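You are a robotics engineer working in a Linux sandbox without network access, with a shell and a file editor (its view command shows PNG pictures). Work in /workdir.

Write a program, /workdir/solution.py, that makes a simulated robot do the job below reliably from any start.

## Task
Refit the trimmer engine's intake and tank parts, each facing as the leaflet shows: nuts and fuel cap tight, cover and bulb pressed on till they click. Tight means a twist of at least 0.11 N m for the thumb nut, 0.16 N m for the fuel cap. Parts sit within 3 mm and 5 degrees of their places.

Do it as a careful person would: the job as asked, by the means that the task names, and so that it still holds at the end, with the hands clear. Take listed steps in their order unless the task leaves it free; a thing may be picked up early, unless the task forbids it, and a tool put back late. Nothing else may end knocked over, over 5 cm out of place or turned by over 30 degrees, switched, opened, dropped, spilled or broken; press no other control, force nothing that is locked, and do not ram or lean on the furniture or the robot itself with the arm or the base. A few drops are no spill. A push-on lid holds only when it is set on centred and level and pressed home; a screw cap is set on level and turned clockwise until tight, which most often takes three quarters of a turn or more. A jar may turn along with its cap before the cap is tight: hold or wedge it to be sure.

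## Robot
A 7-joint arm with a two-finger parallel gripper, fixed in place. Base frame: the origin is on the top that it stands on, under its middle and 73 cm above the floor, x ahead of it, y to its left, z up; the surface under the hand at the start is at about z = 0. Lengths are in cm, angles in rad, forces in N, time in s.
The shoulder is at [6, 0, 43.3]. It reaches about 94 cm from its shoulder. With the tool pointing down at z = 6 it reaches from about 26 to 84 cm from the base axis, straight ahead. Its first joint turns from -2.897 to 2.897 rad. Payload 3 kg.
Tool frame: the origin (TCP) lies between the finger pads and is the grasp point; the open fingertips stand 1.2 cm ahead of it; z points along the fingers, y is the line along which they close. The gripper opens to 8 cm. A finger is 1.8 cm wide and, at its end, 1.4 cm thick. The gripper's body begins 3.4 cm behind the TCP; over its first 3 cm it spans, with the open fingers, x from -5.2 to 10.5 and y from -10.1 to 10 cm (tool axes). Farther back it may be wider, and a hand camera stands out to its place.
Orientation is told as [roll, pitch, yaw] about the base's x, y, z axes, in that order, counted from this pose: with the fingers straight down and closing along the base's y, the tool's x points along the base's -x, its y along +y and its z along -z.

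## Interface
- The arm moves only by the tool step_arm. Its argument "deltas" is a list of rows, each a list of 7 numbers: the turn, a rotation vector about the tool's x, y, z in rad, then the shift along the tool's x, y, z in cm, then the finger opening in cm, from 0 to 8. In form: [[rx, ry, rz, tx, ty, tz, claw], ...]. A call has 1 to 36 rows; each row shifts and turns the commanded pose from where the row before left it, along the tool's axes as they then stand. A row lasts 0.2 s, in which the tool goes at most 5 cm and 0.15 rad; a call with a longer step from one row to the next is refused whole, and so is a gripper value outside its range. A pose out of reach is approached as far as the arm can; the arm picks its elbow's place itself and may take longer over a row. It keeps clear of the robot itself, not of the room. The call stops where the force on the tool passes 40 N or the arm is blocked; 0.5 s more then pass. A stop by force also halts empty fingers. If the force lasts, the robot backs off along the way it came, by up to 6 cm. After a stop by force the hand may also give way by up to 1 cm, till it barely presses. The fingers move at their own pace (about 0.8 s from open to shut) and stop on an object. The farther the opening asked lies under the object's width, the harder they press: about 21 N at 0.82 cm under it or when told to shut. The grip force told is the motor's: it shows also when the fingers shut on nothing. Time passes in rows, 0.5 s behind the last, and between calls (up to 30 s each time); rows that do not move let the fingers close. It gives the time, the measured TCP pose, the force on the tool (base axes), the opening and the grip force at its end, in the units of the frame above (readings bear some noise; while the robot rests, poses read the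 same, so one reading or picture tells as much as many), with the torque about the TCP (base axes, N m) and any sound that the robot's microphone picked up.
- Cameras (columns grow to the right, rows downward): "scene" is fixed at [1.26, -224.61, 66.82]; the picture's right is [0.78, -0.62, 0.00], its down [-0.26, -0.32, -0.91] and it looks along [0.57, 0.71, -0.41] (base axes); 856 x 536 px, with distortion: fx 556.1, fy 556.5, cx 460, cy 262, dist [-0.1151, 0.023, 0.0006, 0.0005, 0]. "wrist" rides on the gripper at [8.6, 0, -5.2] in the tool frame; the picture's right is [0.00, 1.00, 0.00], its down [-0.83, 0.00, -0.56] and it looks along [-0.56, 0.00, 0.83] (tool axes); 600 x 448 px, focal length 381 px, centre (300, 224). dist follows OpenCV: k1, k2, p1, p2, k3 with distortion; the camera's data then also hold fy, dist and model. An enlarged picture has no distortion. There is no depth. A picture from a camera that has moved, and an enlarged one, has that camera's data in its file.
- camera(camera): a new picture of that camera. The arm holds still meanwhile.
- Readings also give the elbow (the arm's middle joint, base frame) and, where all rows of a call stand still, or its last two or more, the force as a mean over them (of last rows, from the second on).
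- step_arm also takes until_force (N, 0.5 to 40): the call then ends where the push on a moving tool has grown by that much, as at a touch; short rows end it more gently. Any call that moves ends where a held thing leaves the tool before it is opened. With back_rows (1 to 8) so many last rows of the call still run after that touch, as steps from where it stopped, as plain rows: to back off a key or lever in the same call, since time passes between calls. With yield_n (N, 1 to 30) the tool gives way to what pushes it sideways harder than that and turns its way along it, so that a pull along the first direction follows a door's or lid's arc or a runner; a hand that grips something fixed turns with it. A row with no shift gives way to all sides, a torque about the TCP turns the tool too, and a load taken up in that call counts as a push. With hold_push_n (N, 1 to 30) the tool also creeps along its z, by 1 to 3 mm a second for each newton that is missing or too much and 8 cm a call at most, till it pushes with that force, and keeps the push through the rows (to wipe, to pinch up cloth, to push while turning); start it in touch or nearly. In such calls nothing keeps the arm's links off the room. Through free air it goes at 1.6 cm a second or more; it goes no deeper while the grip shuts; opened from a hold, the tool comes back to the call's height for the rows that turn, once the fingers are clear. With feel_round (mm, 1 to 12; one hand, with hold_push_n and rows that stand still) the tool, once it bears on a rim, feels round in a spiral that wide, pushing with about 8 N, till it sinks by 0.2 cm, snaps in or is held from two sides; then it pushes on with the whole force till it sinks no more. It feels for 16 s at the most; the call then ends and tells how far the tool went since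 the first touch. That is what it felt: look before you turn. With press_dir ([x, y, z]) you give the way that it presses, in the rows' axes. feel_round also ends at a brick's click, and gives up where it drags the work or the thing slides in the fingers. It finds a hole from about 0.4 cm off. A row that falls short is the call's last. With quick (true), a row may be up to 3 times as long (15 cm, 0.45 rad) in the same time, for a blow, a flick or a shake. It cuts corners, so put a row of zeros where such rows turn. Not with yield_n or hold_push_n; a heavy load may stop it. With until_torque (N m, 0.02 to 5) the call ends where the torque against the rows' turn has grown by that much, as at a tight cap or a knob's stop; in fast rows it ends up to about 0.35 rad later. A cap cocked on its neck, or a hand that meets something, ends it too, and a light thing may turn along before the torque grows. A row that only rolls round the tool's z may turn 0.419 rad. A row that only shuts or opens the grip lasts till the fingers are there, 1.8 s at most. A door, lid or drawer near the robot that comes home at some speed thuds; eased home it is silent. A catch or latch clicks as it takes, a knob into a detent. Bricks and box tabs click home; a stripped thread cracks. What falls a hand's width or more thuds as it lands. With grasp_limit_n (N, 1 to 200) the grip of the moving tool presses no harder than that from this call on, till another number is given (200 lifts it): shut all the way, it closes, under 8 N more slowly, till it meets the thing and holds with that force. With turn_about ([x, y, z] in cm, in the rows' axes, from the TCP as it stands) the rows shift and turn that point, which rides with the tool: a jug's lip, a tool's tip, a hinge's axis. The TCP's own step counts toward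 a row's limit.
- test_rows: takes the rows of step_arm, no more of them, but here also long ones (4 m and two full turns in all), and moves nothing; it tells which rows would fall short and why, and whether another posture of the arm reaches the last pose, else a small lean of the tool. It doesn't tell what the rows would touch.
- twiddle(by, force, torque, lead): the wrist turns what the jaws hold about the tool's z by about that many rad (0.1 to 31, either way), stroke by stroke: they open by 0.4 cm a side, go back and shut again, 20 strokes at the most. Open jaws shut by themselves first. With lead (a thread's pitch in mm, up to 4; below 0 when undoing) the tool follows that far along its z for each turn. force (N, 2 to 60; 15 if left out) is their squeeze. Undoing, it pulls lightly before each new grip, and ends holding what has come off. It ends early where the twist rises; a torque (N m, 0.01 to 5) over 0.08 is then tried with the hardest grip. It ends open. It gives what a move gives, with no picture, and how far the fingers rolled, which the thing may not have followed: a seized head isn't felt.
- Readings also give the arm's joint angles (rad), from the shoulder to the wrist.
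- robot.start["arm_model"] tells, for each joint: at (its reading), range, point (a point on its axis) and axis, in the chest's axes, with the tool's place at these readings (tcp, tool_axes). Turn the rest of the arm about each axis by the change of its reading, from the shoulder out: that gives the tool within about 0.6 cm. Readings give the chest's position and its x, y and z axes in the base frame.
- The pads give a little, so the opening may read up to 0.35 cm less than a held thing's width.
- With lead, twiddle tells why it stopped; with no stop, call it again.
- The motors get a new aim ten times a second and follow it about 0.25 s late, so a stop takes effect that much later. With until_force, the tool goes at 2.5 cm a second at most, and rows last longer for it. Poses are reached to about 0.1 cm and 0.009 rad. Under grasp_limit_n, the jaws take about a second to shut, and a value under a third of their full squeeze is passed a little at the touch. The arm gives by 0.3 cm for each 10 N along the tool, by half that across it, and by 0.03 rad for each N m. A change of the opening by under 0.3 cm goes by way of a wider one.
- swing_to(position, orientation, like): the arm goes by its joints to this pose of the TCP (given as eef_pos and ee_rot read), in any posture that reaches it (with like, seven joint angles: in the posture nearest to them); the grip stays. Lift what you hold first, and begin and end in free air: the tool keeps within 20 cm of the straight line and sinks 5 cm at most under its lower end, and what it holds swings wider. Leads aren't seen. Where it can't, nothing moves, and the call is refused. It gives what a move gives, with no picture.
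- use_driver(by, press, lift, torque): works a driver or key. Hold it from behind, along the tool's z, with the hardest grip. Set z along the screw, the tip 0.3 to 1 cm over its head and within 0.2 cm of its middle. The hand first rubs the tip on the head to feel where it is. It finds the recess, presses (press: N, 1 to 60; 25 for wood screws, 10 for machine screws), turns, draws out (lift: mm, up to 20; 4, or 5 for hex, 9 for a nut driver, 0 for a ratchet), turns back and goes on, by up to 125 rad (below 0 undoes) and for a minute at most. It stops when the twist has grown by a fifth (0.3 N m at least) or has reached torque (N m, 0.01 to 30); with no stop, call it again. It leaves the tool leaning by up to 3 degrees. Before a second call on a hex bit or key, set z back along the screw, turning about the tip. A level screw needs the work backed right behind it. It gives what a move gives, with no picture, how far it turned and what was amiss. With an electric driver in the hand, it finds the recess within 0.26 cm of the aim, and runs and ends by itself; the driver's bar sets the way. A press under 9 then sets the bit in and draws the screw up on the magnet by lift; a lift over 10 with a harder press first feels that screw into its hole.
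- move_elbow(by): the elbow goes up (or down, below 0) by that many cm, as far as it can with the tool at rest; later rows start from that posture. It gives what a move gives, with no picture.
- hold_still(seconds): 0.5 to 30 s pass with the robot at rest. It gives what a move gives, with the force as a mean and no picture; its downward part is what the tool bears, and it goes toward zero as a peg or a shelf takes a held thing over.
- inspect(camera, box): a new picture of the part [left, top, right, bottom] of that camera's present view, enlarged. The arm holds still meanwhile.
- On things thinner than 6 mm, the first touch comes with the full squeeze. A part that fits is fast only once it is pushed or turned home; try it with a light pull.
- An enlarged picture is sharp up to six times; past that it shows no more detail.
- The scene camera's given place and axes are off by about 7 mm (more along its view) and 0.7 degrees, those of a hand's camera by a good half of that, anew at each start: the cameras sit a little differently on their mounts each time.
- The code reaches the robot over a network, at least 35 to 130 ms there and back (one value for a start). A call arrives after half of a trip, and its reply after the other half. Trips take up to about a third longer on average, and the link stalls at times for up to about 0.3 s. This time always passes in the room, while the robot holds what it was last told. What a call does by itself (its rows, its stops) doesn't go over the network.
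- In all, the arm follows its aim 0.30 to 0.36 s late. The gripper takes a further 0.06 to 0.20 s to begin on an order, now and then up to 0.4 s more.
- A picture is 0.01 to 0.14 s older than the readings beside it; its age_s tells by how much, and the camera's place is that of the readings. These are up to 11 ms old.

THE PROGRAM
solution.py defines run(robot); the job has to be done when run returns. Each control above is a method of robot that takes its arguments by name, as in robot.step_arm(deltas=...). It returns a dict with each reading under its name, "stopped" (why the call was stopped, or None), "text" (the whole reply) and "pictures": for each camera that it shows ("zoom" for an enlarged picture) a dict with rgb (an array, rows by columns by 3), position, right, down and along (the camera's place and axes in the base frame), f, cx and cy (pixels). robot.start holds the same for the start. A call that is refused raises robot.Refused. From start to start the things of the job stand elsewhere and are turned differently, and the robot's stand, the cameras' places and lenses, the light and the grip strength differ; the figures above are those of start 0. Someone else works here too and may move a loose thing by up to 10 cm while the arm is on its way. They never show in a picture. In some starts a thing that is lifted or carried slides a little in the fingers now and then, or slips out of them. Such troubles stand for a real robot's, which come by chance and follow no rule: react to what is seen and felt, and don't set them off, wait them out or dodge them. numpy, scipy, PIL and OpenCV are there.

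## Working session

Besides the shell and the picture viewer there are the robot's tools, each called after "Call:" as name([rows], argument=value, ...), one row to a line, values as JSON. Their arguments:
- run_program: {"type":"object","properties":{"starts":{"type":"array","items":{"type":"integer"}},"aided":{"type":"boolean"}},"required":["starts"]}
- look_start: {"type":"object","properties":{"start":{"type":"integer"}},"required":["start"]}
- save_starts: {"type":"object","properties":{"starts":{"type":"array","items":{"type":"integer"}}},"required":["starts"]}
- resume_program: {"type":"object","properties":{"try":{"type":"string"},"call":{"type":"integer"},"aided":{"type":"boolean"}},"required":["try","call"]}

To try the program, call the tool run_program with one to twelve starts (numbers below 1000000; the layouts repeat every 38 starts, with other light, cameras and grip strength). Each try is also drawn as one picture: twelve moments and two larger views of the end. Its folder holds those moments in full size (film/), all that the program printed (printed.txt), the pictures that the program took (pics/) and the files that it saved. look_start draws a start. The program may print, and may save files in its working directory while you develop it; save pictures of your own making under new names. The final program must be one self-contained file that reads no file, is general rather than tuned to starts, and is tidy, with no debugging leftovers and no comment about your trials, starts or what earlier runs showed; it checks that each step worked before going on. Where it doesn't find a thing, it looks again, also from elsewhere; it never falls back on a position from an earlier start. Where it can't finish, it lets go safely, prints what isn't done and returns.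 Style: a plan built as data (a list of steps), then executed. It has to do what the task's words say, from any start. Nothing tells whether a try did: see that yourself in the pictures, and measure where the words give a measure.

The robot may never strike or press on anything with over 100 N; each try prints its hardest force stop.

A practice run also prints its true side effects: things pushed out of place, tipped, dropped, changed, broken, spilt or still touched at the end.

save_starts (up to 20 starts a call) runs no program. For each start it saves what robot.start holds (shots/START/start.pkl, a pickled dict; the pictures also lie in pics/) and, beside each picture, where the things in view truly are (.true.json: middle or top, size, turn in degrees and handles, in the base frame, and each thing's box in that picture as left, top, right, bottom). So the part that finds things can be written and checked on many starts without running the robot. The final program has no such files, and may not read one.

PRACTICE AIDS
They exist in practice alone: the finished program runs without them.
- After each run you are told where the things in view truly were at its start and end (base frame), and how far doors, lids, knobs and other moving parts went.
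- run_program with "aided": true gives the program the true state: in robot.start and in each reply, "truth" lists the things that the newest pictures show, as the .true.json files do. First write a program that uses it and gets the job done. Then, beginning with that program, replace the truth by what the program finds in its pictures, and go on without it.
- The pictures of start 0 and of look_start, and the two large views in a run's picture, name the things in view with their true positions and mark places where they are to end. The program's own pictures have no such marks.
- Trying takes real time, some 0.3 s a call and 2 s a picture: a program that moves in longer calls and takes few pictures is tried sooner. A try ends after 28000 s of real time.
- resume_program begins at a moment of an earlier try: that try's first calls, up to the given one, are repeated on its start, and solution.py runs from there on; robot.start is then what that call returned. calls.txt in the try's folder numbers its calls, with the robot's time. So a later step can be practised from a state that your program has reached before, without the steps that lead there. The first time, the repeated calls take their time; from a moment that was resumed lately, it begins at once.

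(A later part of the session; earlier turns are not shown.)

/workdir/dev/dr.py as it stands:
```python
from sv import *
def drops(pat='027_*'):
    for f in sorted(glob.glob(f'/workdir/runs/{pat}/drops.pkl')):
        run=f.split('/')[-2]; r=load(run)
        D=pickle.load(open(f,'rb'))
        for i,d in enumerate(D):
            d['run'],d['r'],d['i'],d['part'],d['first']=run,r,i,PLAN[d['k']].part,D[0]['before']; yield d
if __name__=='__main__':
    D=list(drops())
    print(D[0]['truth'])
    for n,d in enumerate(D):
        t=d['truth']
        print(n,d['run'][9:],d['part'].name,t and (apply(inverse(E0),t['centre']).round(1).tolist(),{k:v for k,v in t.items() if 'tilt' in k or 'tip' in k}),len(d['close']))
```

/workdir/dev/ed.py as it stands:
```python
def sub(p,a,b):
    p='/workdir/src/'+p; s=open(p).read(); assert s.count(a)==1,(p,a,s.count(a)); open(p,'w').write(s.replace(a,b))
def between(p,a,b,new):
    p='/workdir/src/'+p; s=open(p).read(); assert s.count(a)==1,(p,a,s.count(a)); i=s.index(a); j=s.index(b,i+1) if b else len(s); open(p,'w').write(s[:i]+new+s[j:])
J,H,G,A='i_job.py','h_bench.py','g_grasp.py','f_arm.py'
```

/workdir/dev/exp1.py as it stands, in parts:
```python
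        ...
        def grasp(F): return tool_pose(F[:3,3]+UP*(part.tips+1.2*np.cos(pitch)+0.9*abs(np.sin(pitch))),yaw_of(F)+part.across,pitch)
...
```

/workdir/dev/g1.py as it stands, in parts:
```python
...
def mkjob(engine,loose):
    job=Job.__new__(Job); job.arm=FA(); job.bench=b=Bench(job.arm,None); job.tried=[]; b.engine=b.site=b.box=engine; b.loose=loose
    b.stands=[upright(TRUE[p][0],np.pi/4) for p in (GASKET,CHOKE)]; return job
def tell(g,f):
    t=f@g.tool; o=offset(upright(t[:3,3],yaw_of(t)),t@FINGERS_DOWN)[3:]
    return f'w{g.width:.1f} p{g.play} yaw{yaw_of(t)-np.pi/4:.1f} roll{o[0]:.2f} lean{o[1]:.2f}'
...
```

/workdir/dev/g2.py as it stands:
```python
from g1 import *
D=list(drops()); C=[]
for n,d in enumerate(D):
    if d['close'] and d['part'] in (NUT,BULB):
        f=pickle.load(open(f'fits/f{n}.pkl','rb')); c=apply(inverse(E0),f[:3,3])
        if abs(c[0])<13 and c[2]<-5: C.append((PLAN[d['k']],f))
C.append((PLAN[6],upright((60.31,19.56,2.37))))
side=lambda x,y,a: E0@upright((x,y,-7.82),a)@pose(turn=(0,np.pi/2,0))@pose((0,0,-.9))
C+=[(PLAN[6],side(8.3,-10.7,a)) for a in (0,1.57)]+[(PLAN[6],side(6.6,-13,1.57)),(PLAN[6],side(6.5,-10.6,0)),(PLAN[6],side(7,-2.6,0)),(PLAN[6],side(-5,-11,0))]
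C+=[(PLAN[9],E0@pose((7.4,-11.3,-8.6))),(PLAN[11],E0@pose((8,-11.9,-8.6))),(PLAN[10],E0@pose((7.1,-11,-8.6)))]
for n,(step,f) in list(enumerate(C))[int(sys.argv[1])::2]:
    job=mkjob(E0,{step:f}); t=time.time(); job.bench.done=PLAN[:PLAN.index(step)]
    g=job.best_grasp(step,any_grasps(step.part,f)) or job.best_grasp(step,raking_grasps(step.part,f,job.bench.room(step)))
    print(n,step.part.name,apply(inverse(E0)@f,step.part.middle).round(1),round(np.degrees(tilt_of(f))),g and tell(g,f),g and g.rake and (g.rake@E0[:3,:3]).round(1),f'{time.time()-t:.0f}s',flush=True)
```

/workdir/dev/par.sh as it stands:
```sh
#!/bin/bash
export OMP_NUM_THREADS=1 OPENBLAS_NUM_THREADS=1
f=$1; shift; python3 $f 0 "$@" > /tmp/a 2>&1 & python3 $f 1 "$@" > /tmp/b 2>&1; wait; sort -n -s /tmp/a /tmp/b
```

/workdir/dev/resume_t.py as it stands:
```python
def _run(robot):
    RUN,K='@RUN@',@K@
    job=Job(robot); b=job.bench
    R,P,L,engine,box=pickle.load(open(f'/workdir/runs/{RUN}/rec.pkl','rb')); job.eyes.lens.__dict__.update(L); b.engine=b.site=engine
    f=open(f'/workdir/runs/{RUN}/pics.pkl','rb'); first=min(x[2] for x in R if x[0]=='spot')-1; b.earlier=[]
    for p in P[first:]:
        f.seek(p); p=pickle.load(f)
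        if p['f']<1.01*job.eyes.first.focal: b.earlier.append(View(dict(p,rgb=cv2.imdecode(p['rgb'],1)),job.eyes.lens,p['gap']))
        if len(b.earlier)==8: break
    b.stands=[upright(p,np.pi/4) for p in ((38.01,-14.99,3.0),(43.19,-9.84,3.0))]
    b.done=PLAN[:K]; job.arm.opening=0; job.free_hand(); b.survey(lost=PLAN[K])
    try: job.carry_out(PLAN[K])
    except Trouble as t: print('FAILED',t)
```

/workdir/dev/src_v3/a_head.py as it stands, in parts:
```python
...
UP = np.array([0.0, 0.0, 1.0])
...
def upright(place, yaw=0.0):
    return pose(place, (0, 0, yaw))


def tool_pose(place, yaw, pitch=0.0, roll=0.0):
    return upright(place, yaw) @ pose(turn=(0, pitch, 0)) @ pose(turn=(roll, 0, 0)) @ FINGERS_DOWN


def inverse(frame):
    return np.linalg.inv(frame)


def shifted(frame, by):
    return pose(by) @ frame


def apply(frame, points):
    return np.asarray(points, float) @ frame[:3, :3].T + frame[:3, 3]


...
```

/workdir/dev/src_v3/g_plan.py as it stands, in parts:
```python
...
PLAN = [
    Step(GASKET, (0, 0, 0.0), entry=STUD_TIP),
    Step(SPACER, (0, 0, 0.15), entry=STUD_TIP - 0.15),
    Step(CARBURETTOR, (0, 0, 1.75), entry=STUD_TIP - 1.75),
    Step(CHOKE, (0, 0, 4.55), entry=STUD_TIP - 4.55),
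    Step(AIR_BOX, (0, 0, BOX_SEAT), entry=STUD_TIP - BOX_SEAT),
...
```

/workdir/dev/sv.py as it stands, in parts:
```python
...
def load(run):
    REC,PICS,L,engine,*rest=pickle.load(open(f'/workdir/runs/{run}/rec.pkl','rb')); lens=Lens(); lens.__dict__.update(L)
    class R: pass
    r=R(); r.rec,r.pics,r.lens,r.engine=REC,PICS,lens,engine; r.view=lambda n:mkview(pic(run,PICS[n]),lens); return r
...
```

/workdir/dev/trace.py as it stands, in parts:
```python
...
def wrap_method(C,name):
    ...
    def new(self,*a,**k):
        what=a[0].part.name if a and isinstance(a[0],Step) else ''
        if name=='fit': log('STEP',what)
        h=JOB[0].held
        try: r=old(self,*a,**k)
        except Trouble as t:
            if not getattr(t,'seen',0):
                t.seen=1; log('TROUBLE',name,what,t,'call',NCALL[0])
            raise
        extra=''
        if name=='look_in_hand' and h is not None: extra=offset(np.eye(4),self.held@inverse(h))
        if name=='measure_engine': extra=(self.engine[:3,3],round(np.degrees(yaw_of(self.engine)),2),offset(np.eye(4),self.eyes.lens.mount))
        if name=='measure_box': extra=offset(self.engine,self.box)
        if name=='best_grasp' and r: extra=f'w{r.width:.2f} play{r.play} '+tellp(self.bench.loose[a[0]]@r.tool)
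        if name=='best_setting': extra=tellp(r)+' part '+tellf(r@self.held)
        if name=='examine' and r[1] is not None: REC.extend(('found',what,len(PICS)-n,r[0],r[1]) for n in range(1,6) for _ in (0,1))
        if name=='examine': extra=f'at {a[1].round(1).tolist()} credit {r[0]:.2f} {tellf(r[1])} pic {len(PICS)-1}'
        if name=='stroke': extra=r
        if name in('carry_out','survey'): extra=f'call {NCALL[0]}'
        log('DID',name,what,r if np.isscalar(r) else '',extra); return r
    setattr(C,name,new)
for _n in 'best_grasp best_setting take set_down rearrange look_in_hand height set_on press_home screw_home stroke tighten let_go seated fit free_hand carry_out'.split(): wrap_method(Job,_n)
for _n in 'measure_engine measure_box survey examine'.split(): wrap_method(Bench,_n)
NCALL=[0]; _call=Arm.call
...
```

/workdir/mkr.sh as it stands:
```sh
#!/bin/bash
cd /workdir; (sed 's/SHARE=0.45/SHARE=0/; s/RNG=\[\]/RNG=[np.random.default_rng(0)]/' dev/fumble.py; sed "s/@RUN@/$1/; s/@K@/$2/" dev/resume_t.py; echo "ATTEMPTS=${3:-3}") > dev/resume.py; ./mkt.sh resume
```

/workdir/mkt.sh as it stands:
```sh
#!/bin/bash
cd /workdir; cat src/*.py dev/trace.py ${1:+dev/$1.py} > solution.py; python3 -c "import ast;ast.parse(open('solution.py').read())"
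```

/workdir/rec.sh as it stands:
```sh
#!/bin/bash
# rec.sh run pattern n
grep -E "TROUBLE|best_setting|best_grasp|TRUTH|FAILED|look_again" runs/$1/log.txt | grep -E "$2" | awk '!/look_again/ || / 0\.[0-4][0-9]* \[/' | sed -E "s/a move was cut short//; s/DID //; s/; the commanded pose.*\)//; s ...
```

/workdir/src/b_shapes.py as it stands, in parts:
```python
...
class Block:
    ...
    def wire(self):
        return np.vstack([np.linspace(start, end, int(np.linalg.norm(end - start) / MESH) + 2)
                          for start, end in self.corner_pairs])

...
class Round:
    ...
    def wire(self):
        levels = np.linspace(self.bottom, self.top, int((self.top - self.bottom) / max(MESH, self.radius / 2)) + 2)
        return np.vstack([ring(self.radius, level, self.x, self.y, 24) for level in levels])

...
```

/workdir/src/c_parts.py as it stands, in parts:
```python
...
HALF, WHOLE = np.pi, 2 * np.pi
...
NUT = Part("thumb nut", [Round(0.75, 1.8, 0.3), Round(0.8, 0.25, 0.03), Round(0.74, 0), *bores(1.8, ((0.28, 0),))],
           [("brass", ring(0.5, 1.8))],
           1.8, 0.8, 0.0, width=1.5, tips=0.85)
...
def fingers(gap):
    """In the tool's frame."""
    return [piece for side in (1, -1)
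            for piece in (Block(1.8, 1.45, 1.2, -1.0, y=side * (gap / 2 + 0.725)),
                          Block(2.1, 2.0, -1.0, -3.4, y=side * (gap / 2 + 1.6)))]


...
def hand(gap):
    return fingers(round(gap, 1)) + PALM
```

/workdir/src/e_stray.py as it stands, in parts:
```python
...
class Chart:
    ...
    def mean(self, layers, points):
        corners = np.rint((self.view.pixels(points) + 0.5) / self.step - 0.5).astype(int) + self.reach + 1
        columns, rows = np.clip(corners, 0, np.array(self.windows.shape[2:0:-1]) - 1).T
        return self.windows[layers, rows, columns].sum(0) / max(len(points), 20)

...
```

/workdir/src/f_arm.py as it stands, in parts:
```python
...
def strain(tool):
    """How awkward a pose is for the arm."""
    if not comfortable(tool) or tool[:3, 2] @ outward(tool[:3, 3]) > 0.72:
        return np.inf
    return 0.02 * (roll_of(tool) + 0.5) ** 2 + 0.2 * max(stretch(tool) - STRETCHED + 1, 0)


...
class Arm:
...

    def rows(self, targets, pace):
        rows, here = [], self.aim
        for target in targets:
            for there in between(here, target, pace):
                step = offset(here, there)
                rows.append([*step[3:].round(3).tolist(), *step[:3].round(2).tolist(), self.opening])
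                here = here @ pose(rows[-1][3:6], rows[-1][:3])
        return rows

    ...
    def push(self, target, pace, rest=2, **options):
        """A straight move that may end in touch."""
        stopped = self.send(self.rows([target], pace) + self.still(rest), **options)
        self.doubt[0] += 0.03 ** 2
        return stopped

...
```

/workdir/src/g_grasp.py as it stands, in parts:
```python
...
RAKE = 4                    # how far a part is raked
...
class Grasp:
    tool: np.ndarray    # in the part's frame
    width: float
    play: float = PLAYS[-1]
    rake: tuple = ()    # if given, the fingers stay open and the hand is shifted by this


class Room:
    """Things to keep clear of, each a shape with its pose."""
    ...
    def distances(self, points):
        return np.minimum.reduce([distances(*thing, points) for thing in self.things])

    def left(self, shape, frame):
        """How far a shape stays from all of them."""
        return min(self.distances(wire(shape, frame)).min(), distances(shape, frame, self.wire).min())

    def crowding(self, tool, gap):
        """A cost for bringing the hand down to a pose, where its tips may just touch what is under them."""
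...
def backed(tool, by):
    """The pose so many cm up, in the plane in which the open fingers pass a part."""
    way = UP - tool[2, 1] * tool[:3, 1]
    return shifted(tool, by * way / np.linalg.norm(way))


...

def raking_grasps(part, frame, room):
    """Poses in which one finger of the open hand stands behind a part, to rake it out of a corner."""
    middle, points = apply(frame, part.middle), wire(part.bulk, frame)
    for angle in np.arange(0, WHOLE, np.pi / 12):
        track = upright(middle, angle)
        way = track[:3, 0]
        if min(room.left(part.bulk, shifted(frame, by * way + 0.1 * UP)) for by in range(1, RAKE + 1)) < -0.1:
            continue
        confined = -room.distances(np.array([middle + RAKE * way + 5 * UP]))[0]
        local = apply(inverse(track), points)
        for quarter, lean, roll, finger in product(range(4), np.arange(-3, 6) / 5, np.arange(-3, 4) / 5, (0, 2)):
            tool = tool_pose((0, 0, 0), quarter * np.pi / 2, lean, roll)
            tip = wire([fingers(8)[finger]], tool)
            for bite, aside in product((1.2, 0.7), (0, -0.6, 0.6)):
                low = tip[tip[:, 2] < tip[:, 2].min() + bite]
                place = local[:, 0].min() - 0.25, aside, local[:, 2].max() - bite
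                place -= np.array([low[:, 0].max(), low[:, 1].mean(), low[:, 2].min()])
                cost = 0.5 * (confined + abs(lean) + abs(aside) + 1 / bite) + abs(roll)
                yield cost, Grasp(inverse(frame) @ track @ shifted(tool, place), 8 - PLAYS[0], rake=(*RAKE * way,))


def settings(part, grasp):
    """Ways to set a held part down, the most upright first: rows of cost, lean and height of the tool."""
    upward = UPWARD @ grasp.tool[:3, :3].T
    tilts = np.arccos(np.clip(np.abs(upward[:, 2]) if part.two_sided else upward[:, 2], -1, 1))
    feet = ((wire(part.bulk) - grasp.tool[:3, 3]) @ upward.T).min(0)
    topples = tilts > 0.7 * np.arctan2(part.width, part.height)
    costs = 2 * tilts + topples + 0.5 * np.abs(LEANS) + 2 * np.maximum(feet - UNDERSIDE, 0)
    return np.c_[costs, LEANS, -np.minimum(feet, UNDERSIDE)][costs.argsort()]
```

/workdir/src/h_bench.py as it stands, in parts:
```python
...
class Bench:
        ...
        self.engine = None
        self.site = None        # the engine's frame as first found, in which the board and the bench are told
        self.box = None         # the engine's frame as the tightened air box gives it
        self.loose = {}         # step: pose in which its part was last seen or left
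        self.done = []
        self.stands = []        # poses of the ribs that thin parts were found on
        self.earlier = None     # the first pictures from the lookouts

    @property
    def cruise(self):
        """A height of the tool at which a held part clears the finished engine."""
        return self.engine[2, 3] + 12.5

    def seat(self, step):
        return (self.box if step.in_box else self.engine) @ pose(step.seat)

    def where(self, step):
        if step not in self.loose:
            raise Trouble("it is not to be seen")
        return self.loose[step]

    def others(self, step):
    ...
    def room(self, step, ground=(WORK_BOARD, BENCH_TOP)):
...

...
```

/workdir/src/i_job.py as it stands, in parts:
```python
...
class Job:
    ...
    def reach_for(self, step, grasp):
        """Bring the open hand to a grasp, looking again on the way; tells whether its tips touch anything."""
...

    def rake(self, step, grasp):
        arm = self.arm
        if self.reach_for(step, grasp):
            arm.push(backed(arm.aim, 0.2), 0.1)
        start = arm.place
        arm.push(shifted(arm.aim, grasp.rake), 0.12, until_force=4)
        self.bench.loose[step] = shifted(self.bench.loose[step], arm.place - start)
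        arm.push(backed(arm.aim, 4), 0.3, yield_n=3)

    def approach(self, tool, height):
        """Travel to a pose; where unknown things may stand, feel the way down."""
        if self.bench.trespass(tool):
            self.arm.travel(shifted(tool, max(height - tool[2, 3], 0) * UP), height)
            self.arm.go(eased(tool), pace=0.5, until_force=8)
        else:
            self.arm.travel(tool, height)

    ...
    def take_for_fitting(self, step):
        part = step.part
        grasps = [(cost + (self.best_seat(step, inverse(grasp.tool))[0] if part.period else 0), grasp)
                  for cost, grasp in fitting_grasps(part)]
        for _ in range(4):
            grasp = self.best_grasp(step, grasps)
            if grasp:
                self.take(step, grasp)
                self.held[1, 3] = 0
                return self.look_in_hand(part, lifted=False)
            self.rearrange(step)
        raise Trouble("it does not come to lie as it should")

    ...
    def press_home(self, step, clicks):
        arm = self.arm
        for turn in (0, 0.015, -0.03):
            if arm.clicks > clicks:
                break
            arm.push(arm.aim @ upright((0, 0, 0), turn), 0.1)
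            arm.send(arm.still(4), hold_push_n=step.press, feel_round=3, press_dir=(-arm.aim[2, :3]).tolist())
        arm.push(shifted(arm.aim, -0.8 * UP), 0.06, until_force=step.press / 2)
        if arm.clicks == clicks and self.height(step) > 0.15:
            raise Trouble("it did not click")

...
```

```bash
cd /workdir/dev && cat > e_now.py <<'E'
from ed import *
between(G,'def raking_grasps','def settings','''def raking_grasps(part, frame, room):
    """Poses in which a fingertip of the open hand stands behind a part, or on it, to rake it out of a corner."""
    for angle in np.arange(0, WHOLE, np.pi / 12):
        track = upright(apply(frame, part.middle), angle)
        way, points = RAKE * track[:3, 0], wire(part.bulk, inverse(track) @ frame)
        if min(room.left(part.bulk, shifted(frame, by + 0.1 * UP)) for by in np.linspace(way / 4, way, 4)) < -0.1:
            continue
        freedom = room.distances(apply(track, [(RAKE, 0, 5)]))[0]
        back, top = points[:, 0].min() - 0.25, points[:, 2].max()
        crest = points[points[:, 2] > top - 0.15].mean(0)
        spots = [(1.2, back, 0), *product([0.7], [back], (0, -0.6, 0.6)), (-0.1, *crest[:2])]
        for quarter, lean, roll, finger in product(range(4), np.arange(-3, 6) / 5, np.arange(-3, 4) / 5, (0, 2)):
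            tool = tool_pose((0, 0, 0), quarter * np.pi / 2, lean, roll)
            tip = wire([fingers(8)[finger]], tool)
            for bite, along, aside in spots:
                low = tip[tip[:, 2] < tip[:, 2].min() + abs(bite)]
                place = along - low[:, 0].max(), aside - low[:, 1].mean(), top - bite - low[:, 2].min()
                cost = 0.5 * (abs(lean) + abs(aside) - bite - freedom) + abs(roll) + 2 * (bite < 0)
                yield cost, Grasp(inverse(frame) @ track @ shifted(tool, place), 7.6, rake=tuple(way), presses=bite < 0)


''')
sub(G,'''    rake: tuple = ()    # if given, the fingers stay open and the hand is shifted by this
''','''    rake: tuple = ()        # if given, the fingers stay open and the hand is shifted by this
    presses: bool = False   # the raking finger bears on the part's top
''')
sub(G,"tool: np.ndarray    # in","tool: np.ndarray        # in")
between(J,'    def rake(','    def approach(','''    def rake(self, step, grasp):
        arm = self.arm
        if self.reach_for(step, grasp):
            arm.push(backed(arm.aim, 0.2), 0.1)
        start = arm.place
        if grasp.presses:
            arm.push(shifted(arm.aim, -0.8 * UP), 0.03, until_force=2)
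            arm.push(shifted(arm.aim, grasp.rake), 0.12, until_force=6, hold_push_n=3, press_dir=arm.down)
        else:
            arm.push(shifted(arm.aim, grasp.rake), 0.12, until_force=4)
        self.bench.loose[step] = shifted(self.bench.loose[step], (arm.place - start) * (1, 1, 0))
        arm.push(backed(arm.aim, 4), 0.3, yield_n=3)

''')
sub(J,'press_dir=(-arm.aim[2, :3]).tolist()','press_dir=arm.down')
sub(A,'''    def rows(self''','''    @property
    def down(self):
        """In the tool's axes."""
        return (-self.aim[2, :3]).tolist()

    def rows(self''')
E
python3 e_now.py; sed -i 's/g and g.rake and/g and g.presses,g and g.rake and/' g2.py; timeout 570 ./par.sh g2.py; cd ..;  grep -E "TROUBLE.*nut" runs/031_start15/log.txt | head -3 | cut -c1-120; grep -E "TRUTH.*nut" runs/031_start15/log.txt | tail -1 | cut -c1-200
```

```text
0 thumb nut [ 11.5 -10.7  -7.7] 0 w1.6 p1.6 yaw-0.5 roll-0.00 lean0.40 False () 8s
1 thumb nut [11.6 -9.6 -7.7] 1 w1.6 p1.6 yaw-3.6 roll0.01 lean-0.30 False () 12s
2 primer bulb [  8.8 -11.9  -7.2] 1 w7.6 p0.8 yaw-0.6 roll-0.13 lean0.81 False [ 2.8 -2.8  0. ] 30s
3 thumb nut [  9.5 -10.5  -7.7] 0 w7.6 p1.6 yaw-0.3 roll0.26 lean0.84 False [ 4. -0.  0.] 42s
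4 thumb nut [  8.3 -10.7  -7.8] 90 w7.6 p1.6 yaw-0.6 roll-0.13 lean0.81 True [ 2.8 -2.8  0. ] 39s
5 thumb nut [  8.3 -10.7  -7.8] 90 w7.6 p1.6 yaw-0.7 roll-0.16 lean0.61 True [ 2.8 -2.8  0. ] 38s
6 thumb nut [  6.6 -13.   -7.8] 90 None None None 48s
7 thumb nut [  6.5 -10.6  -7.8] 90 None None None 32s
8 thumb nut [ 7.  -2.6 -7.8] 90 None None None 35s
9 thumb nut [ -5.  -11.   -7.8] 90 None None None 16s
10 fuel strainer [  7.4 -11.3  -7.4] 0 w7.6 p1.6 yaw1.0 roll0.60 lean-0.00 True [ 3.5 -2.   0. ] 36s
11 fuel cap [  8.  -11.9  -7.2] 0 w7.6 p1.6 yaw-0.8 roll-0.00 lean0.80 True [ 2.8 -2.8  0. ] 34s
12 primer bulb [  7.1 -11.   -7.2] 0 w7.6 p1.6 yaw1.0 roll0.60 lean-0.00 True [ 3.5 -2.   0. ] 40s
TROUBLE set_on thumb nut a move was cut short (fumbled) call 544
TROUBLE take thumb nut it is not where it was last seen call 730
TROUBLE take thumb nut it is not where it was last seen call 917
TRUTH [('thumb nut', [59.6, 18.6, 3.2], 90, [8.3, -10.7, -7.8]), ('thumb nut', [47.6, 21.7, 17.7], 0, [2.0, -0.0, 6.7])] believed [73.25, 20.16, 1.2] yaw 0 tilt 0
```

```bash
cd /workdir && sed -i "s/'best_grasp best_setting take /'best_grasp best_setting take rake /; s/'measure_engine measure_box survey examine'/'measure_engine measure_box follow_engine survey examine'/; s/        if name=='stroke': extra=r/        if name=='stroke': extra=r\n        if name=='follow_engine': extra=offset(self.site,self.engine)/" dev/trace.py && ./mkr.sh 031_start11 6
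```

```text
(no output)
```

Call:
resume_program(try="031_start11", call=520, aided=true)

```text
start 11: the program ran to its end; ended at 1954 s after 901 calls; force stops 0; side effects: none; picture: runs/033_start11/film.png
truly, at the start (base frame, cm): intake gasket middle [38.0, -15.0, 3.1], turned 45.0 degrees; spacer block middle [37.5, 0.0, 2.0], turned 45.0 degrees; carburettor middle [29.2, -8.0, 2.6], turned 45.0 degrees; choke plate middle [44.2, -8.8, 3.8], turned 45.0 degrees; air box middle [25.5, 4.2, 1.9], turned 45.0 degrees; air filter middle [68.9, 30.8, 2.2], turned 45.0 degrees; fuel strainer middle [83.4, 30.4, 2.5], turned 45.0 degrees; thumb nut middle [73.2, 20.2, 2.1], turned 45.0 degrees; thumb nut middle [77.4, 24.4, 2.1], turned 45.0 degrees; filter cover middle [61.5, 38.9, 2.6], turned 45.0 degrees; fuel cap middle [77.8, 38.2, 2.7], turned 45.0 degrees; primer bulb middle [71.1, 44.9, 2.6], turned 45.0 degrees; trimmer engine middle [50.4, 16.8, 9.5], turned 45.0 degrees; brown work board middle [50.9, 15.6, 1.5], turned 45.0 degrees
truly, at the end (base frame, cm): intake gasket middle [46.1, 20.3, 11.1], turned 45.0 degrees; spacer block middle [46.2, 20.3, 12.0], turned 45.0 degrees; carburettor middle [46.4, 20.1, 14.1], turned 45.0 degrees; choke plate middle [47.2, 21.3, 16.3], turned 45.0 degrees; air box middle [46.1, 20.3, 16.7], turned 44.0 degrees; air filter middle [68.9, 30.8, 2.2], turned 45.0 degrees; fuel strainer middle [83.4, 30.4, 2.5], turned 45.0 degrees; thumb nut middle [44.8, 18.9, 17.7], turned 16.0 degrees; thumb nut middle [47.6, 21.7, 17.7], turned 46.0 degrees; filter cover middle [61.5, 38.9, 2.6], turned 45.0 degrees; fuel cap middle [77.8, 38.2, 2.7], turned 45.0 degrees; primer bulb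 middle [71.1, 44.9, 2.6], turned 45.0 degrees; trimmer engine middle [50.4, 16.8, 9.5], turned 45.0 degrees; brown work board middle [50.9, 15.6, 1.5], turned 45.0 degrees; leaflet middle [36.6, 43.5, 13.3], turned 42.0 degrees
thumb nut: it does not come to lie as it should
```

```bash
cd /workdir; ./rec.sh 033_start11 nut 24 | sed 's/,(0,\[2.0,-0.0,6.7\])//'; grep "DID follow" runs/033_start11/log.txt | uniq -c; n=$(grep -n "DID rake" runs/033_start11/log.txt | head -1 | cut -d: -f1); sed -n "$((n-4)),$((n))p" runs/033_start11/log.txt | sed -E 's/ q \[[^]]*\]//; s/, /,/g' | cut -c1-200; ./mkr.sh 031_start15 6
```

```text
TRUTH [(0,[9.5,-10.5,-7.7])] ~ [60.3,19.57,2.4] yaw 180 tilt 1
grasp nut  w7.60 play1.6 [57.5,22.4,6.4] yaw0.49 roll0.26 lean0.84
TRUTH [(0,[9.6,-10.5,-7.7])] ~ [60.42,19.69,2.39] yaw -0 tilt 1
grasp nut  w7.60 play1.6 [58.0,22.8,5.7] yaw0.38 roll0.13 lean0.81
TRUTH [(0,[9.8,-10.5,-7.7])] ~ [60.51,19.75,2.39] yaw 138 tilt 0
grasp nut  w7.60 play1.6 [57.8,22.0,6.7] yaw0.55 roll0.32 lean0.63
TRUTH [(0,[10.8,-10.5,-7.7])] ~ [61.25,20.54,2.39] yaw -85 tilt 0
grasp nut  w1.60 play1.6 [62.2,20.6,3.9] yaw0.08 roll0.00 lean0.70
setting nut  [46.2,-3.8,2.7] yaw-0.79 roll-0.00 lean0.70 part [45.53,-3.1,1.14] yaw -134 tilt 0
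TRUTH [(0,[-17.1,-16.1,-8.9])] ~ [45.55,-3.17,1.19] yaw 0 tilt 0
TROUBLE fit nut it does not come to lie as it should call 742
TRUTH [(0,[-17.1,-16.1,-8.9])] ~ [45.54,-3.18,1.19] yaw -32 tilt 0
grasp nut  w1.50 play1.6 [45.5,-3.2,3.2] yaw0.22 roll0.00 lean-0.00
      6 DID follow_engine   [ 0.  0.  0.  0. -0.  0.]
    . 989.6 [58.03,21.51,10.4] [0.405,0.798,0.787] F [0.25,0.13,-0.45] T [0.01,0.02,0.0] g 8.02 0.1 
    . 995.0 [57.53,22.47,6.36] [0.403,0.798,0.785] F [0.66,0.04,0.2] T [-0.02,0.06,0.0] g 8.02 0.1 
    . 996.6 [57.74,22.67,6.44] [0.403,0.798,0.785] F [1.2,0.1,0.0] T [0.0,-0.02,-0.01] g 8.02 0.2 ["stopped in row 5: the force on the tool changed by as much as was asked; the commanded pose now lies
    . 1000.5 [58.12,21.69,10.29] [0.405,0.798,0.787] F [-0.21,0.13,0.1] T [0.01,0.02,-0.02] g 8.02 0.1 
DID rake thumb nut  
```

Call:
resume_program(try="031_start15", call=544, aided=true)

```text
start 15: the program ran to its end; ended at 1446 s after 568 calls; force stops 0; side effects: none; picture: runs/034_start15/film.png
truly, at the start (base frame, cm): intake gasket middle [38.0, -15.0, 3.1], turned 45.0 degrees; spacer block middle [37.5, 0.0, 2.0], turned 45.0 degrees; carburettor middle [29.2, -8.0, 2.6], turned 45.0 degrees; choke plate middle [44.2, -8.8, 3.8], turned 45.0 degrees; air box middle [25.5, 4.2, 1.9], turned 45.0 degrees; air filter middle [68.9, 30.8, 2.2], turned 45.0 degrees; fuel strainer middle [83.4, 30.4, 2.5], turned 45.0 degrees; thumb nut middle [73.2, 20.2, 2.1], turned 45.0 degrees; filter cover middle [61.5, 38.9, 2.6], turned 45.0 degrees; fuel cap middle [77.8, 38.2, 2.7], turned 45.0 degrees; primer bulb middle [71.1, 44.9, 2.6], turned 45.0 degrees; trimmer engine middle [50.4, 16.8, 9.5], turned 45.0 degrees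; brown work board middle [50.9, 15.6, 1.5], turned 45.0 degrees
truly, at the end (base frame, cm): spacer block middle [46.2, 20.2, 12.0], turned 45.0 degrees; carburettor middle [46.4, 20.1, 14.1], turned 45.0 degrees; choke plate middle [47.1, 21.2, 16.3], turned 45.0 degrees; air box middle [46.1, 20.3, 16.7], turned 45.0 degrees; air filter middle [69.0, 30.8, 2.2], turned 45.0 degrees; fuel strainer middle [83.4, 30.4, 2.5], turned 45.0 degrees; thumb nut middle [59.6, 18.6, 3.2], turned 42.0 degrees; thumb nut middle [47.6, 21.7, 17.7], turned 36.0 degrees; filter cover middle [61.5, 38.9, 2.6], turned 45.0 degrees; fuel cap middle [77.8, 38.2, 2.7], turned 45.0 degrees; primer bulb middle [71.1, 44.9, 2.6], turned 45.0 degrees; trimmer engine middle [50.4, 16.8, 9.5], turned 45.0 degrees; brown work board middle [50.9, 15.6, 1.5], turned 45.0 degrees; leaflet middle [32.4, 41.5, 13.3], turned 47.0 degrees
truly, parts that move: white mailer left front ear turns from 90 (shut) to 0 (open) degrees: -0 at the start, -0 to -0 on the way, -0 at the end; white mailer front wall turns from 90 (shut) to 0 (open) degrees: 0 at the start, 0 to 0 on the way, 0 at the end; white mailer left inner wall turns from 90 (shut) to 0 (open) degrees: -0 at the start, -0 to -0 on the way, -0 at the end
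thumb nut: there is no way to get hold of it
thumb nut: there is no way to get hold of it
thumb nut: there is no way to get hold of it
FAILED the thumb nut could not be fitted
```

```bash
cd /workdir; ./rec.sh 034_start15 nut 8 | sed 's/,(0,\[2.0,-0.0,6.7\])//'; grep "DID examine" runs/034_start15/log.txt | head -10 | cut -c22-130; grep -c UNREACH runs/034_start15/log.txt
```

```text
TRUTH [(90,[8.3,-10.7,-7.8])] ~ [58.98,19.31,3.14] yaw 132 tilt 90
TROUBLE rearrange nut there is no way to get hold of it call 191
TRUTH [(90,[8.3,-10.7,-7.8])] ~ [58.99,19.31,3.11] yaw 132 tilt 89
TROUBLE rearrange nut there is no way to get hold of it call 377
TRUTH [(90,[8.3,-10.7,-7.8])] ~ [59.0,19.29,3.16] yaw -48 tilt 88
TROUBLE rearrange nut there is no way to get hold of it call 564
TROUBLE carry_out nut the thumb nut could not be fitted call 568
  at [60.3, 18.2, 2.6] credit 0.52 [58.98, 19.31, 3.14] yaw 132 tilt 90 pic 50
  at [47.9, 22.1, 20.2] credit 0.29 [47.67, 21.7, 18.45] yaw -170 tilt 14 pic 55
  at [46.9, 19.6, 12.2] credit 0.19 [44.64, 21.81, 12.57] yaw -39 tilt 70 pic 60
  at [54.3, 16.4, 20.2] credit 0.12 [54.58, 16.58, 18.26] yaw -135 tilt 91 pic 65
  at [44.4, -9.8, 2.6] credit 0.16 [43.15, -10.82, 2.31] yaw -136 tilt 77 pic 70
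  at [59.6, 18.6, 3.1] credit 0.52 [58.99, 19.31, 3.11] yaw 132 tilt 89 pic 118
  at [60.3, 18.2, 2.6] credit 0.34 [59.45, 18.25, 3.89] yaw -126 tilt 149 pic 123
  at [47.9, 22.1, 20.2] credit 0.28 [47.67, 21.69, 18.48] yaw -171 tilt 15 pic 128
  at [47.9, 19.9, 14.6] credit 0.35 [47.57, 21.74, 16.93] yaw 75 tilt 173 pic 133
  at [46.5, 18.5, 10.6] credit 0.16 [48.31, 18.4, 12.33] yaw 138 tilt 90 pic 138
0
```

```bash
cd /workdir/dev && cat > g4.py <<'E'
from g1 import *
r=load('034_start15'); f=[x for x in r.rec if x[0]=='found' and x[2]==50][-1][4]; step=PLAN[6]
print(r.engine[:3,3],apply(inverse(r.engine)@f,NUT.middle))
for others in ({},{s:upright(TRUE[s.part][0],np.pi/4) for s in PLAN[7:]})[int(sys.argv[1])::2]:
    job=mkjob(r.engine,{step:f,**others}); job.bench.done=PLAN[:6]; room=job.bench.room(step); itself=Room([(NUT.bulk,f)]); out=[]
    for c,g in raking_grasps(NUT,f,room):
        t=f@g.tool
        if g.presses and t[2,2]<-.5 and np.isfinite(strain(t)):
            out.append((round(room.left(hand(8),backed(t,.3)),2),round(itself.left(hand(8),t),2),round(max(room.crowding(shifted(t,by),8) for by in np.linspace(0,g.rake,4)),2),tell(g,f),(g.rake@E0[:3,:3]).round(1)))
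    for o in sorted(out,key=first_of)[-6:]: print(len(others),*o)
E
./par.sh g4.py
```

```text
[46.17  20.296 10.995] [  8.303 -10.671  -7.854]
0 -0.05 0.1 inf w7.6 p1.6 yaw-0.3 roll0.00 lean0.80 [ 3.9 -1.   0. ]
0 -0.05 0.1 inf w7.6 p1.6 yaw-3.4 roll-0.00 lean-0.40 [ 3.9 -1.   0. ]
0 -0.02 0.15 inf w7.6 p1.6 yaw-0.5 roll-0.26 lean0.84 [ 2.8 -2.8  0. ]
0 0.01 0.15 inf w7.6 p1.6 yaw-0.4 roll-0.13 lean0.81 [ 3.5 -2.   0. ]
0 0.01 0.15 inf w7.6 p1.6 yaw-0.4 roll-0.13 lean0.81 [ 3.5 -2.   0. ]
0 0.02 0.14 inf w7.6 p1.6 yaw-0.6 roll-0.13 lean0.81 [ 2.8 -2.8  0. ]
[46.17  20.296 10.995] [  8.303 -10.671  -7.854]
5 -0.05 0.1 inf w7.6 p1.6 yaw-0.3 roll0.00 lean0.80 [ 3.9 -1.   0. ]
5 -0.05 0.1 inf w7.6 p1.6 yaw-3.4 roll-0.00 lean-0.40 [ 3.9 -1.   0. ]
5 -0.02 0.15 inf w7.6 p1.6 yaw-0.5 roll-0.26 lean0.84 [ 2.8 -2.8  0. ]
5 0.01 0.15 inf w7.6 p1.6 yaw-0.4 roll-0.13 lean0.81 [ 3.5 -2.   0. ]
5 0.01 0.15 inf w7.6 p1.6 yaw-0.4 roll-0.13 lean0.81 [ 3.5 -2.   0. ]
5 0.02 0.14 inf w7.6 p1.6 yaw-0.6 roll-0.13 lean0.81 [ 2.8 -2.8  0. ]
```

```bash
cd /workdir/dev && cat > e_now.py <<'E'
from ed import *
sub(G,'''        crest = points[points[:, 2] > top - 0.15].mean(0)
        spots = [(1.2, back, 0), *product([0.7], [back], (0, -0.6, 0.6)), (-0.1, *crest[:2])]
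''','''        crest = points[points[:, 2] > top - 0.15, :2]
        spots = [(1.2, back, 0), *((0.7, back, aside) for aside in (0, -0.6, 0.6)),
                 *((-0.1, *some.mean(0)) for some in (crest, crest[crest[:, 0] > crest[:, 0].mean()]))]
''')
between(J,'        start = arm.place\n        if grasp.presses','        self.bench.loose[step] = shifted','''        start, end = arm.place, shifted(arm.aim, grasp.rake)
        if grasp.presses:
            arm.push(shifted(arm.aim, -0.8 * UP), 0.03, until_force=2)
            arm.push(shifted(arm.aim, grasp.rake), 0.12, until_force=7, hold_push_n=3, press_dir=arm.down)
        else:
            for _ in range(10):
                if not arm.push(end, 0.06, until_force=4) or np.linalg.norm(arm.reply["force"]) > 3:
                    break
''')
sub(J,'        for _ in range(4):\n            grasp = self.best','        for _ in range(5):\n            grasp = self.best')
E
python3 e_now.py; ./par.sh g4.py | tail -3; cd ..; ./mkr.sh 031_start15 6 2
```

```text
5 0.38 0.15 inf w7.6 p1.6 yaw-0.5 roll0.38 lean0.88 [-0. -4.  0.]
5 0.38 0.13 0.11 w7.6 p1.6 yaw-0.1 roll0.47 lean0.68 [ 1.  -3.9  0. ]
5 0.39 0.13 0.56 w7.6 p1.6 yaw0.2 roll0.47 lean0.68 [ 2.  -3.5  0. ]
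```

Call:
resume_program(try="031_start15", call=544, aided=true)

```text
start 15: the program ran to its end; ended at 2126 s after 1061 calls; force stops 0; side effects: none; picture: runs/035_start15/film.png
truly, at the start (base frame, cm): intake gasket middle [38.0, -15.0, 3.1], turned 45.0 degrees; spacer block middle [37.5, 0.0, 2.0], turned 45.0 degrees; carburettor middle [29.2, -8.0, 2.6], turned 45.0 degrees; choke plate middle [44.2, -8.8, 3.8], turned 45.0 degrees; air box middle [25.5, 4.2, 1.9], turned 45.0 degrees; air filter middle [68.9, 30.8, 2.2], turned 45.0 degrees; fuel strainer middle [83.4, 30.4, 2.5], turned 45.0 degrees; thumb nut middle [73.2, 20.2, 2.1], turned 45.0 degrees; filter cover middle [61.5, 38.9, 2.6], turned 45.0 degrees; fuel cap middle [77.8, 38.2, 2.7], turned 45.0 degrees; primer bulb middle [71.1, 44.9, 2.6], turned 45.0 degrees; trimmer engine middle [50.4, 16.8, 9.5], turned 45.0 degrees; brown work board middle [50.9, 15.6, 1.5], turned 45.0 degrees
truly, at the end (base frame, cm): intake gasket middle [46.2, 20.3, 11.1], turned 45.0 degrees; spacer block middle [46.2, 20.3, 12.0], turned 45.0 degrees; carburettor middle [46.4, 20.1, 14.1], turned 45.0 degrees; choke plate middle [47.1, 21.2, 16.3], turned 45.0 degrees; air box middle [46.1, 20.3, 16.7], turned 45.0 degrees; air filter middle [69.0, 30.8, 2.2], turned 45.0 degrees; fuel strainer middle [83.5, 30.4, 2.5], turned 45.0 degrees; thumb nut middle [44.8, 18.9, 17.7], turned -172.0 degrees; thumb nut middle [47.6, 21.7, 17.7], turned 36.0 degrees; filter cover middle [61.5, 38.9, 2.6], turned 45.0 degrees; fuel cap middle [77.8, 38.2, 2.7], turned 45.0 degrees; primer bulb middle [71.1, 44.9, 2.6], turned 45.0 degrees; trimmer engine middle [50.4,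 16.8, 9.5], turned 45.0 degrees; brown work board middle [50.9, 15.6, 1.5], turned 45.0 degrees; leaflet middle [32.4, 41.5, 13.3], turned 47.0 degrees
thumb nut: it does not come to lie as it should
```

```bash
cd /workdir; ./rec.sh 035_start15 nut 24 | sed 's/,(0,\[2.0,-*0.0,6.7\])//'; n=$(grep -n "DID rake" runs/035_start15/log.txt | head -1 | cut -d: -f1); sed -n "$((n-4)),$((n))p" runs/035_start15/log.txt | sed -E 's/ q \[[^]]*\]//; s/, /,/g' | cut -c1-220; ./mkr.sh 031_start13 2
```

```text
TRUTH [(90,[8.3,-10.7,-7.8])] ~ [58.98,19.3,3.18] yaw 132 tilt 90
grasp nut  w7.60 play1.6 [59.3,22.6,4.9] yaw0.11 roll-0.16 lean0.61
TRUTH [(90,[8.9,-10.8,-7.8])] ~ [59.59,19.74,3.17] yaw 123 tilt 90
grasp nut  w7.60 play1.6 [59.7,23.0,4.9] yaw0.11 roll-0.16 lean0.61
TRUTH [(90,[9.5,-10.9,-7.8])] ~ [60.21,20.08,3.14] yaw -63 tilt 90
grasp nut  w7.60 play1.6 [57.6,22.0,6.1] yaw0.49 roll0.26 lean0.84
TRUTH [(90,[11.0,-11.0,-7.8])] ~ [61.23,21.09,3.13] yaw 120 tilt 90
grasp nut  w1.77 play0.8 [62.5,20.7,3.9] yaw0.52 roll0.00 lean0.60
setting nut  [46.2,-3.7,3.2] yaw-1.18 roll0.00 lean0.00 part [46.89,-3.08,1.99] yaw 22 tilt 90
TRUTH [(90,[-16.8,-16.7,-9.0])] ~ [46.96,-3.08,1.96] yaw -158 tilt 90
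grasp nut  w1.50 play1.6 [45.3,-3.8,2.6] yaw0.39 roll0.00 lean-0.40
setting nut  [46.2,-3.7,3.3] yaw-0.79 roll-0.00 lean0.90 part [46.03,-3.63,1.38] yaw 134 tilt 15
TRUTH [(0,[-17.0,-16.9,-8.9])] ~ [46.1,-3.7,1.23] yaw -32 tilt 0
TROUBLE fit nut it does not come to lie as it should call 894
TRUTH [(0,[-17.0,-16.9,-8.9])] ~ [46.09,-3.69,1.2] yaw 138 tilt 0
grasp nut  w1.50 play1.6 [46.1,-3.7,3.2] yaw0.31 roll0.00 lean0.00
    . 1018.3 [59.28,22.62,4.97] [-0.2,0.598,-0.002] F [-0.16,-0.42,0.1] T [-0.01,0.01,0.0] g 8.02 0.0 
    . 1020.8 [59.32,22.66,4.78] [-0.202,0.598,-0.004] F [1.0,0.7,0.6] T [-0.02,0.01,-0.01] g 8.02 0.0 ["stopped in row 10: the force on the tool changed by as much as was asked; the commanded pose now lies on the row's l
    . 1026.7 [62.19,22.62,3.54] [-0.192,0.605,0.009] F [0.9,0.6,0.2] T [0.0,-0.02,-0.01] g 8.02 0.1 ["stopped in row 27: the force on the tool changed by as much as was asked; the commanded pose now lies on the row's lin
    . 1030.7 [62.16,23.27,7.48] [-0.195,0.604,0.005] F [0.21,0.06,0.13] T [-0.01,-0.01,0.0] g 8.02 0.1 
DID rake thumb nut  
```

Call:
resume_program(try="031_start13", call=177, aided=true)

```text
start 13: the program ran to its end; ended at 1180 s after 543 calls; force stops 0; side effects: none; picture: runs/036_start13/film.png
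truly, at the start (base frame, cm): intake gasket middle [38.0, -15.0, 3.1], turned 45.0 degrees; spacer block middle [37.5, 0.0, 2.0], turned 45.0 degrees; carburettor middle [29.2, -7.9, 2.6], turned 45.0 degrees; choke plate middle [44.2, -8.8, 3.8], turned 45.0 degrees; air box middle [25.5, 4.2, 1.9], turned 45.0 degrees; air filter middle [68.9, 30.8, 2.2], turned 45.0 degrees; fuel strainer middle [83.4, 30.4, 2.5], turned 45.0 degrees; thumb nut middle [73.2, 20.2, 2.1], turned 45.0 degrees; thumb nut middle [77.4, 24.4, 2.1], turned 45.0 degrees; filter cover middle [61.5, 38.9, 2.6], turned 45.0 degrees; fuel cap middle [77.8, 38.2, 2.7], turned 45.0 degrees; primer bulb middle [71.1, 44.9, 2.6], turned 45.0 degrees; trimmer engine middle [50.4, 16.8, 9.5], turned 45.0 degrees; brown work board middle [50.9, 15.6, 1.5], turned 45.0 degrees
truly, at the end (base frame, cm): intake gasket middle [46.2, 20.2, 11.1], turned 45.0 degrees; spacer block middle [46.1, 20.3, 11.9], turned 45.0 degrees; carburettor middle [46.4, 20.1, 14.1], turned 45.0 degrees; choke plate middle [44.5, -11.3, 3.0], turned 33.0 degrees; air box middle [25.5, 4.2, 1.9], turned 45.0 degrees; air filter middle [68.9, 30.8, 2.2], turned 45.0 degrees; fuel strainer middle [83.4, 30.4, 2.5], turned 45.0 degrees; thumb nut middle [73.2, 20.2, 2.1], turned 45.0 degrees; thumb nut middle [77.4, 24.4, 2.1], turned 45.0 degrees; filter cover middle [61.5, 38.9, 2.6], turned 45.0 degrees; fuel cap middle [77.8, 38.2, 2.7], turned 45.0 degrees; primer bulb middle [71.1, 44.9, 2.6], turned 45.0 degrees; trimmer engine middle [50.4, 16.8, 9.5], turned 45.0 degrees; brown work board middle [50.9, 15.6, 1.5], turned 45.0 degrees; leaflet middle [33.2, 43.6, 13.3], turned 47.0 degrees
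```

```bash
cd /workdir; ./rec.sh 036_start13 carb 24; ./mkt.sh fumble
```

```text
TRUTH [(180,[-23.8,-10.4,-8.4])] ~ [36.66,-4.18,3.99] yaw 170 tilt 179
grasp carburettor  w5.38 play1.6 [36.4,-5.5,4.6] yaw1.39 roll-0.00 lean-0.40
setting carburettor  [30.3,-2.7,5.4] yaw-0.00 roll0.00 lean1.30 part [29.55,-2.73,4.18] yaw -89 tilt 82
TRUTH [(0,[-26.5,-6.0,-8.4])] ~ [31.9,-2.72,1.19] yaw -90 tilt 0
grasp carburettor  w5.40 play1.6 [31.9,-2.7,3.4] yaw0.01 roll-0.01 lean-0.00
```

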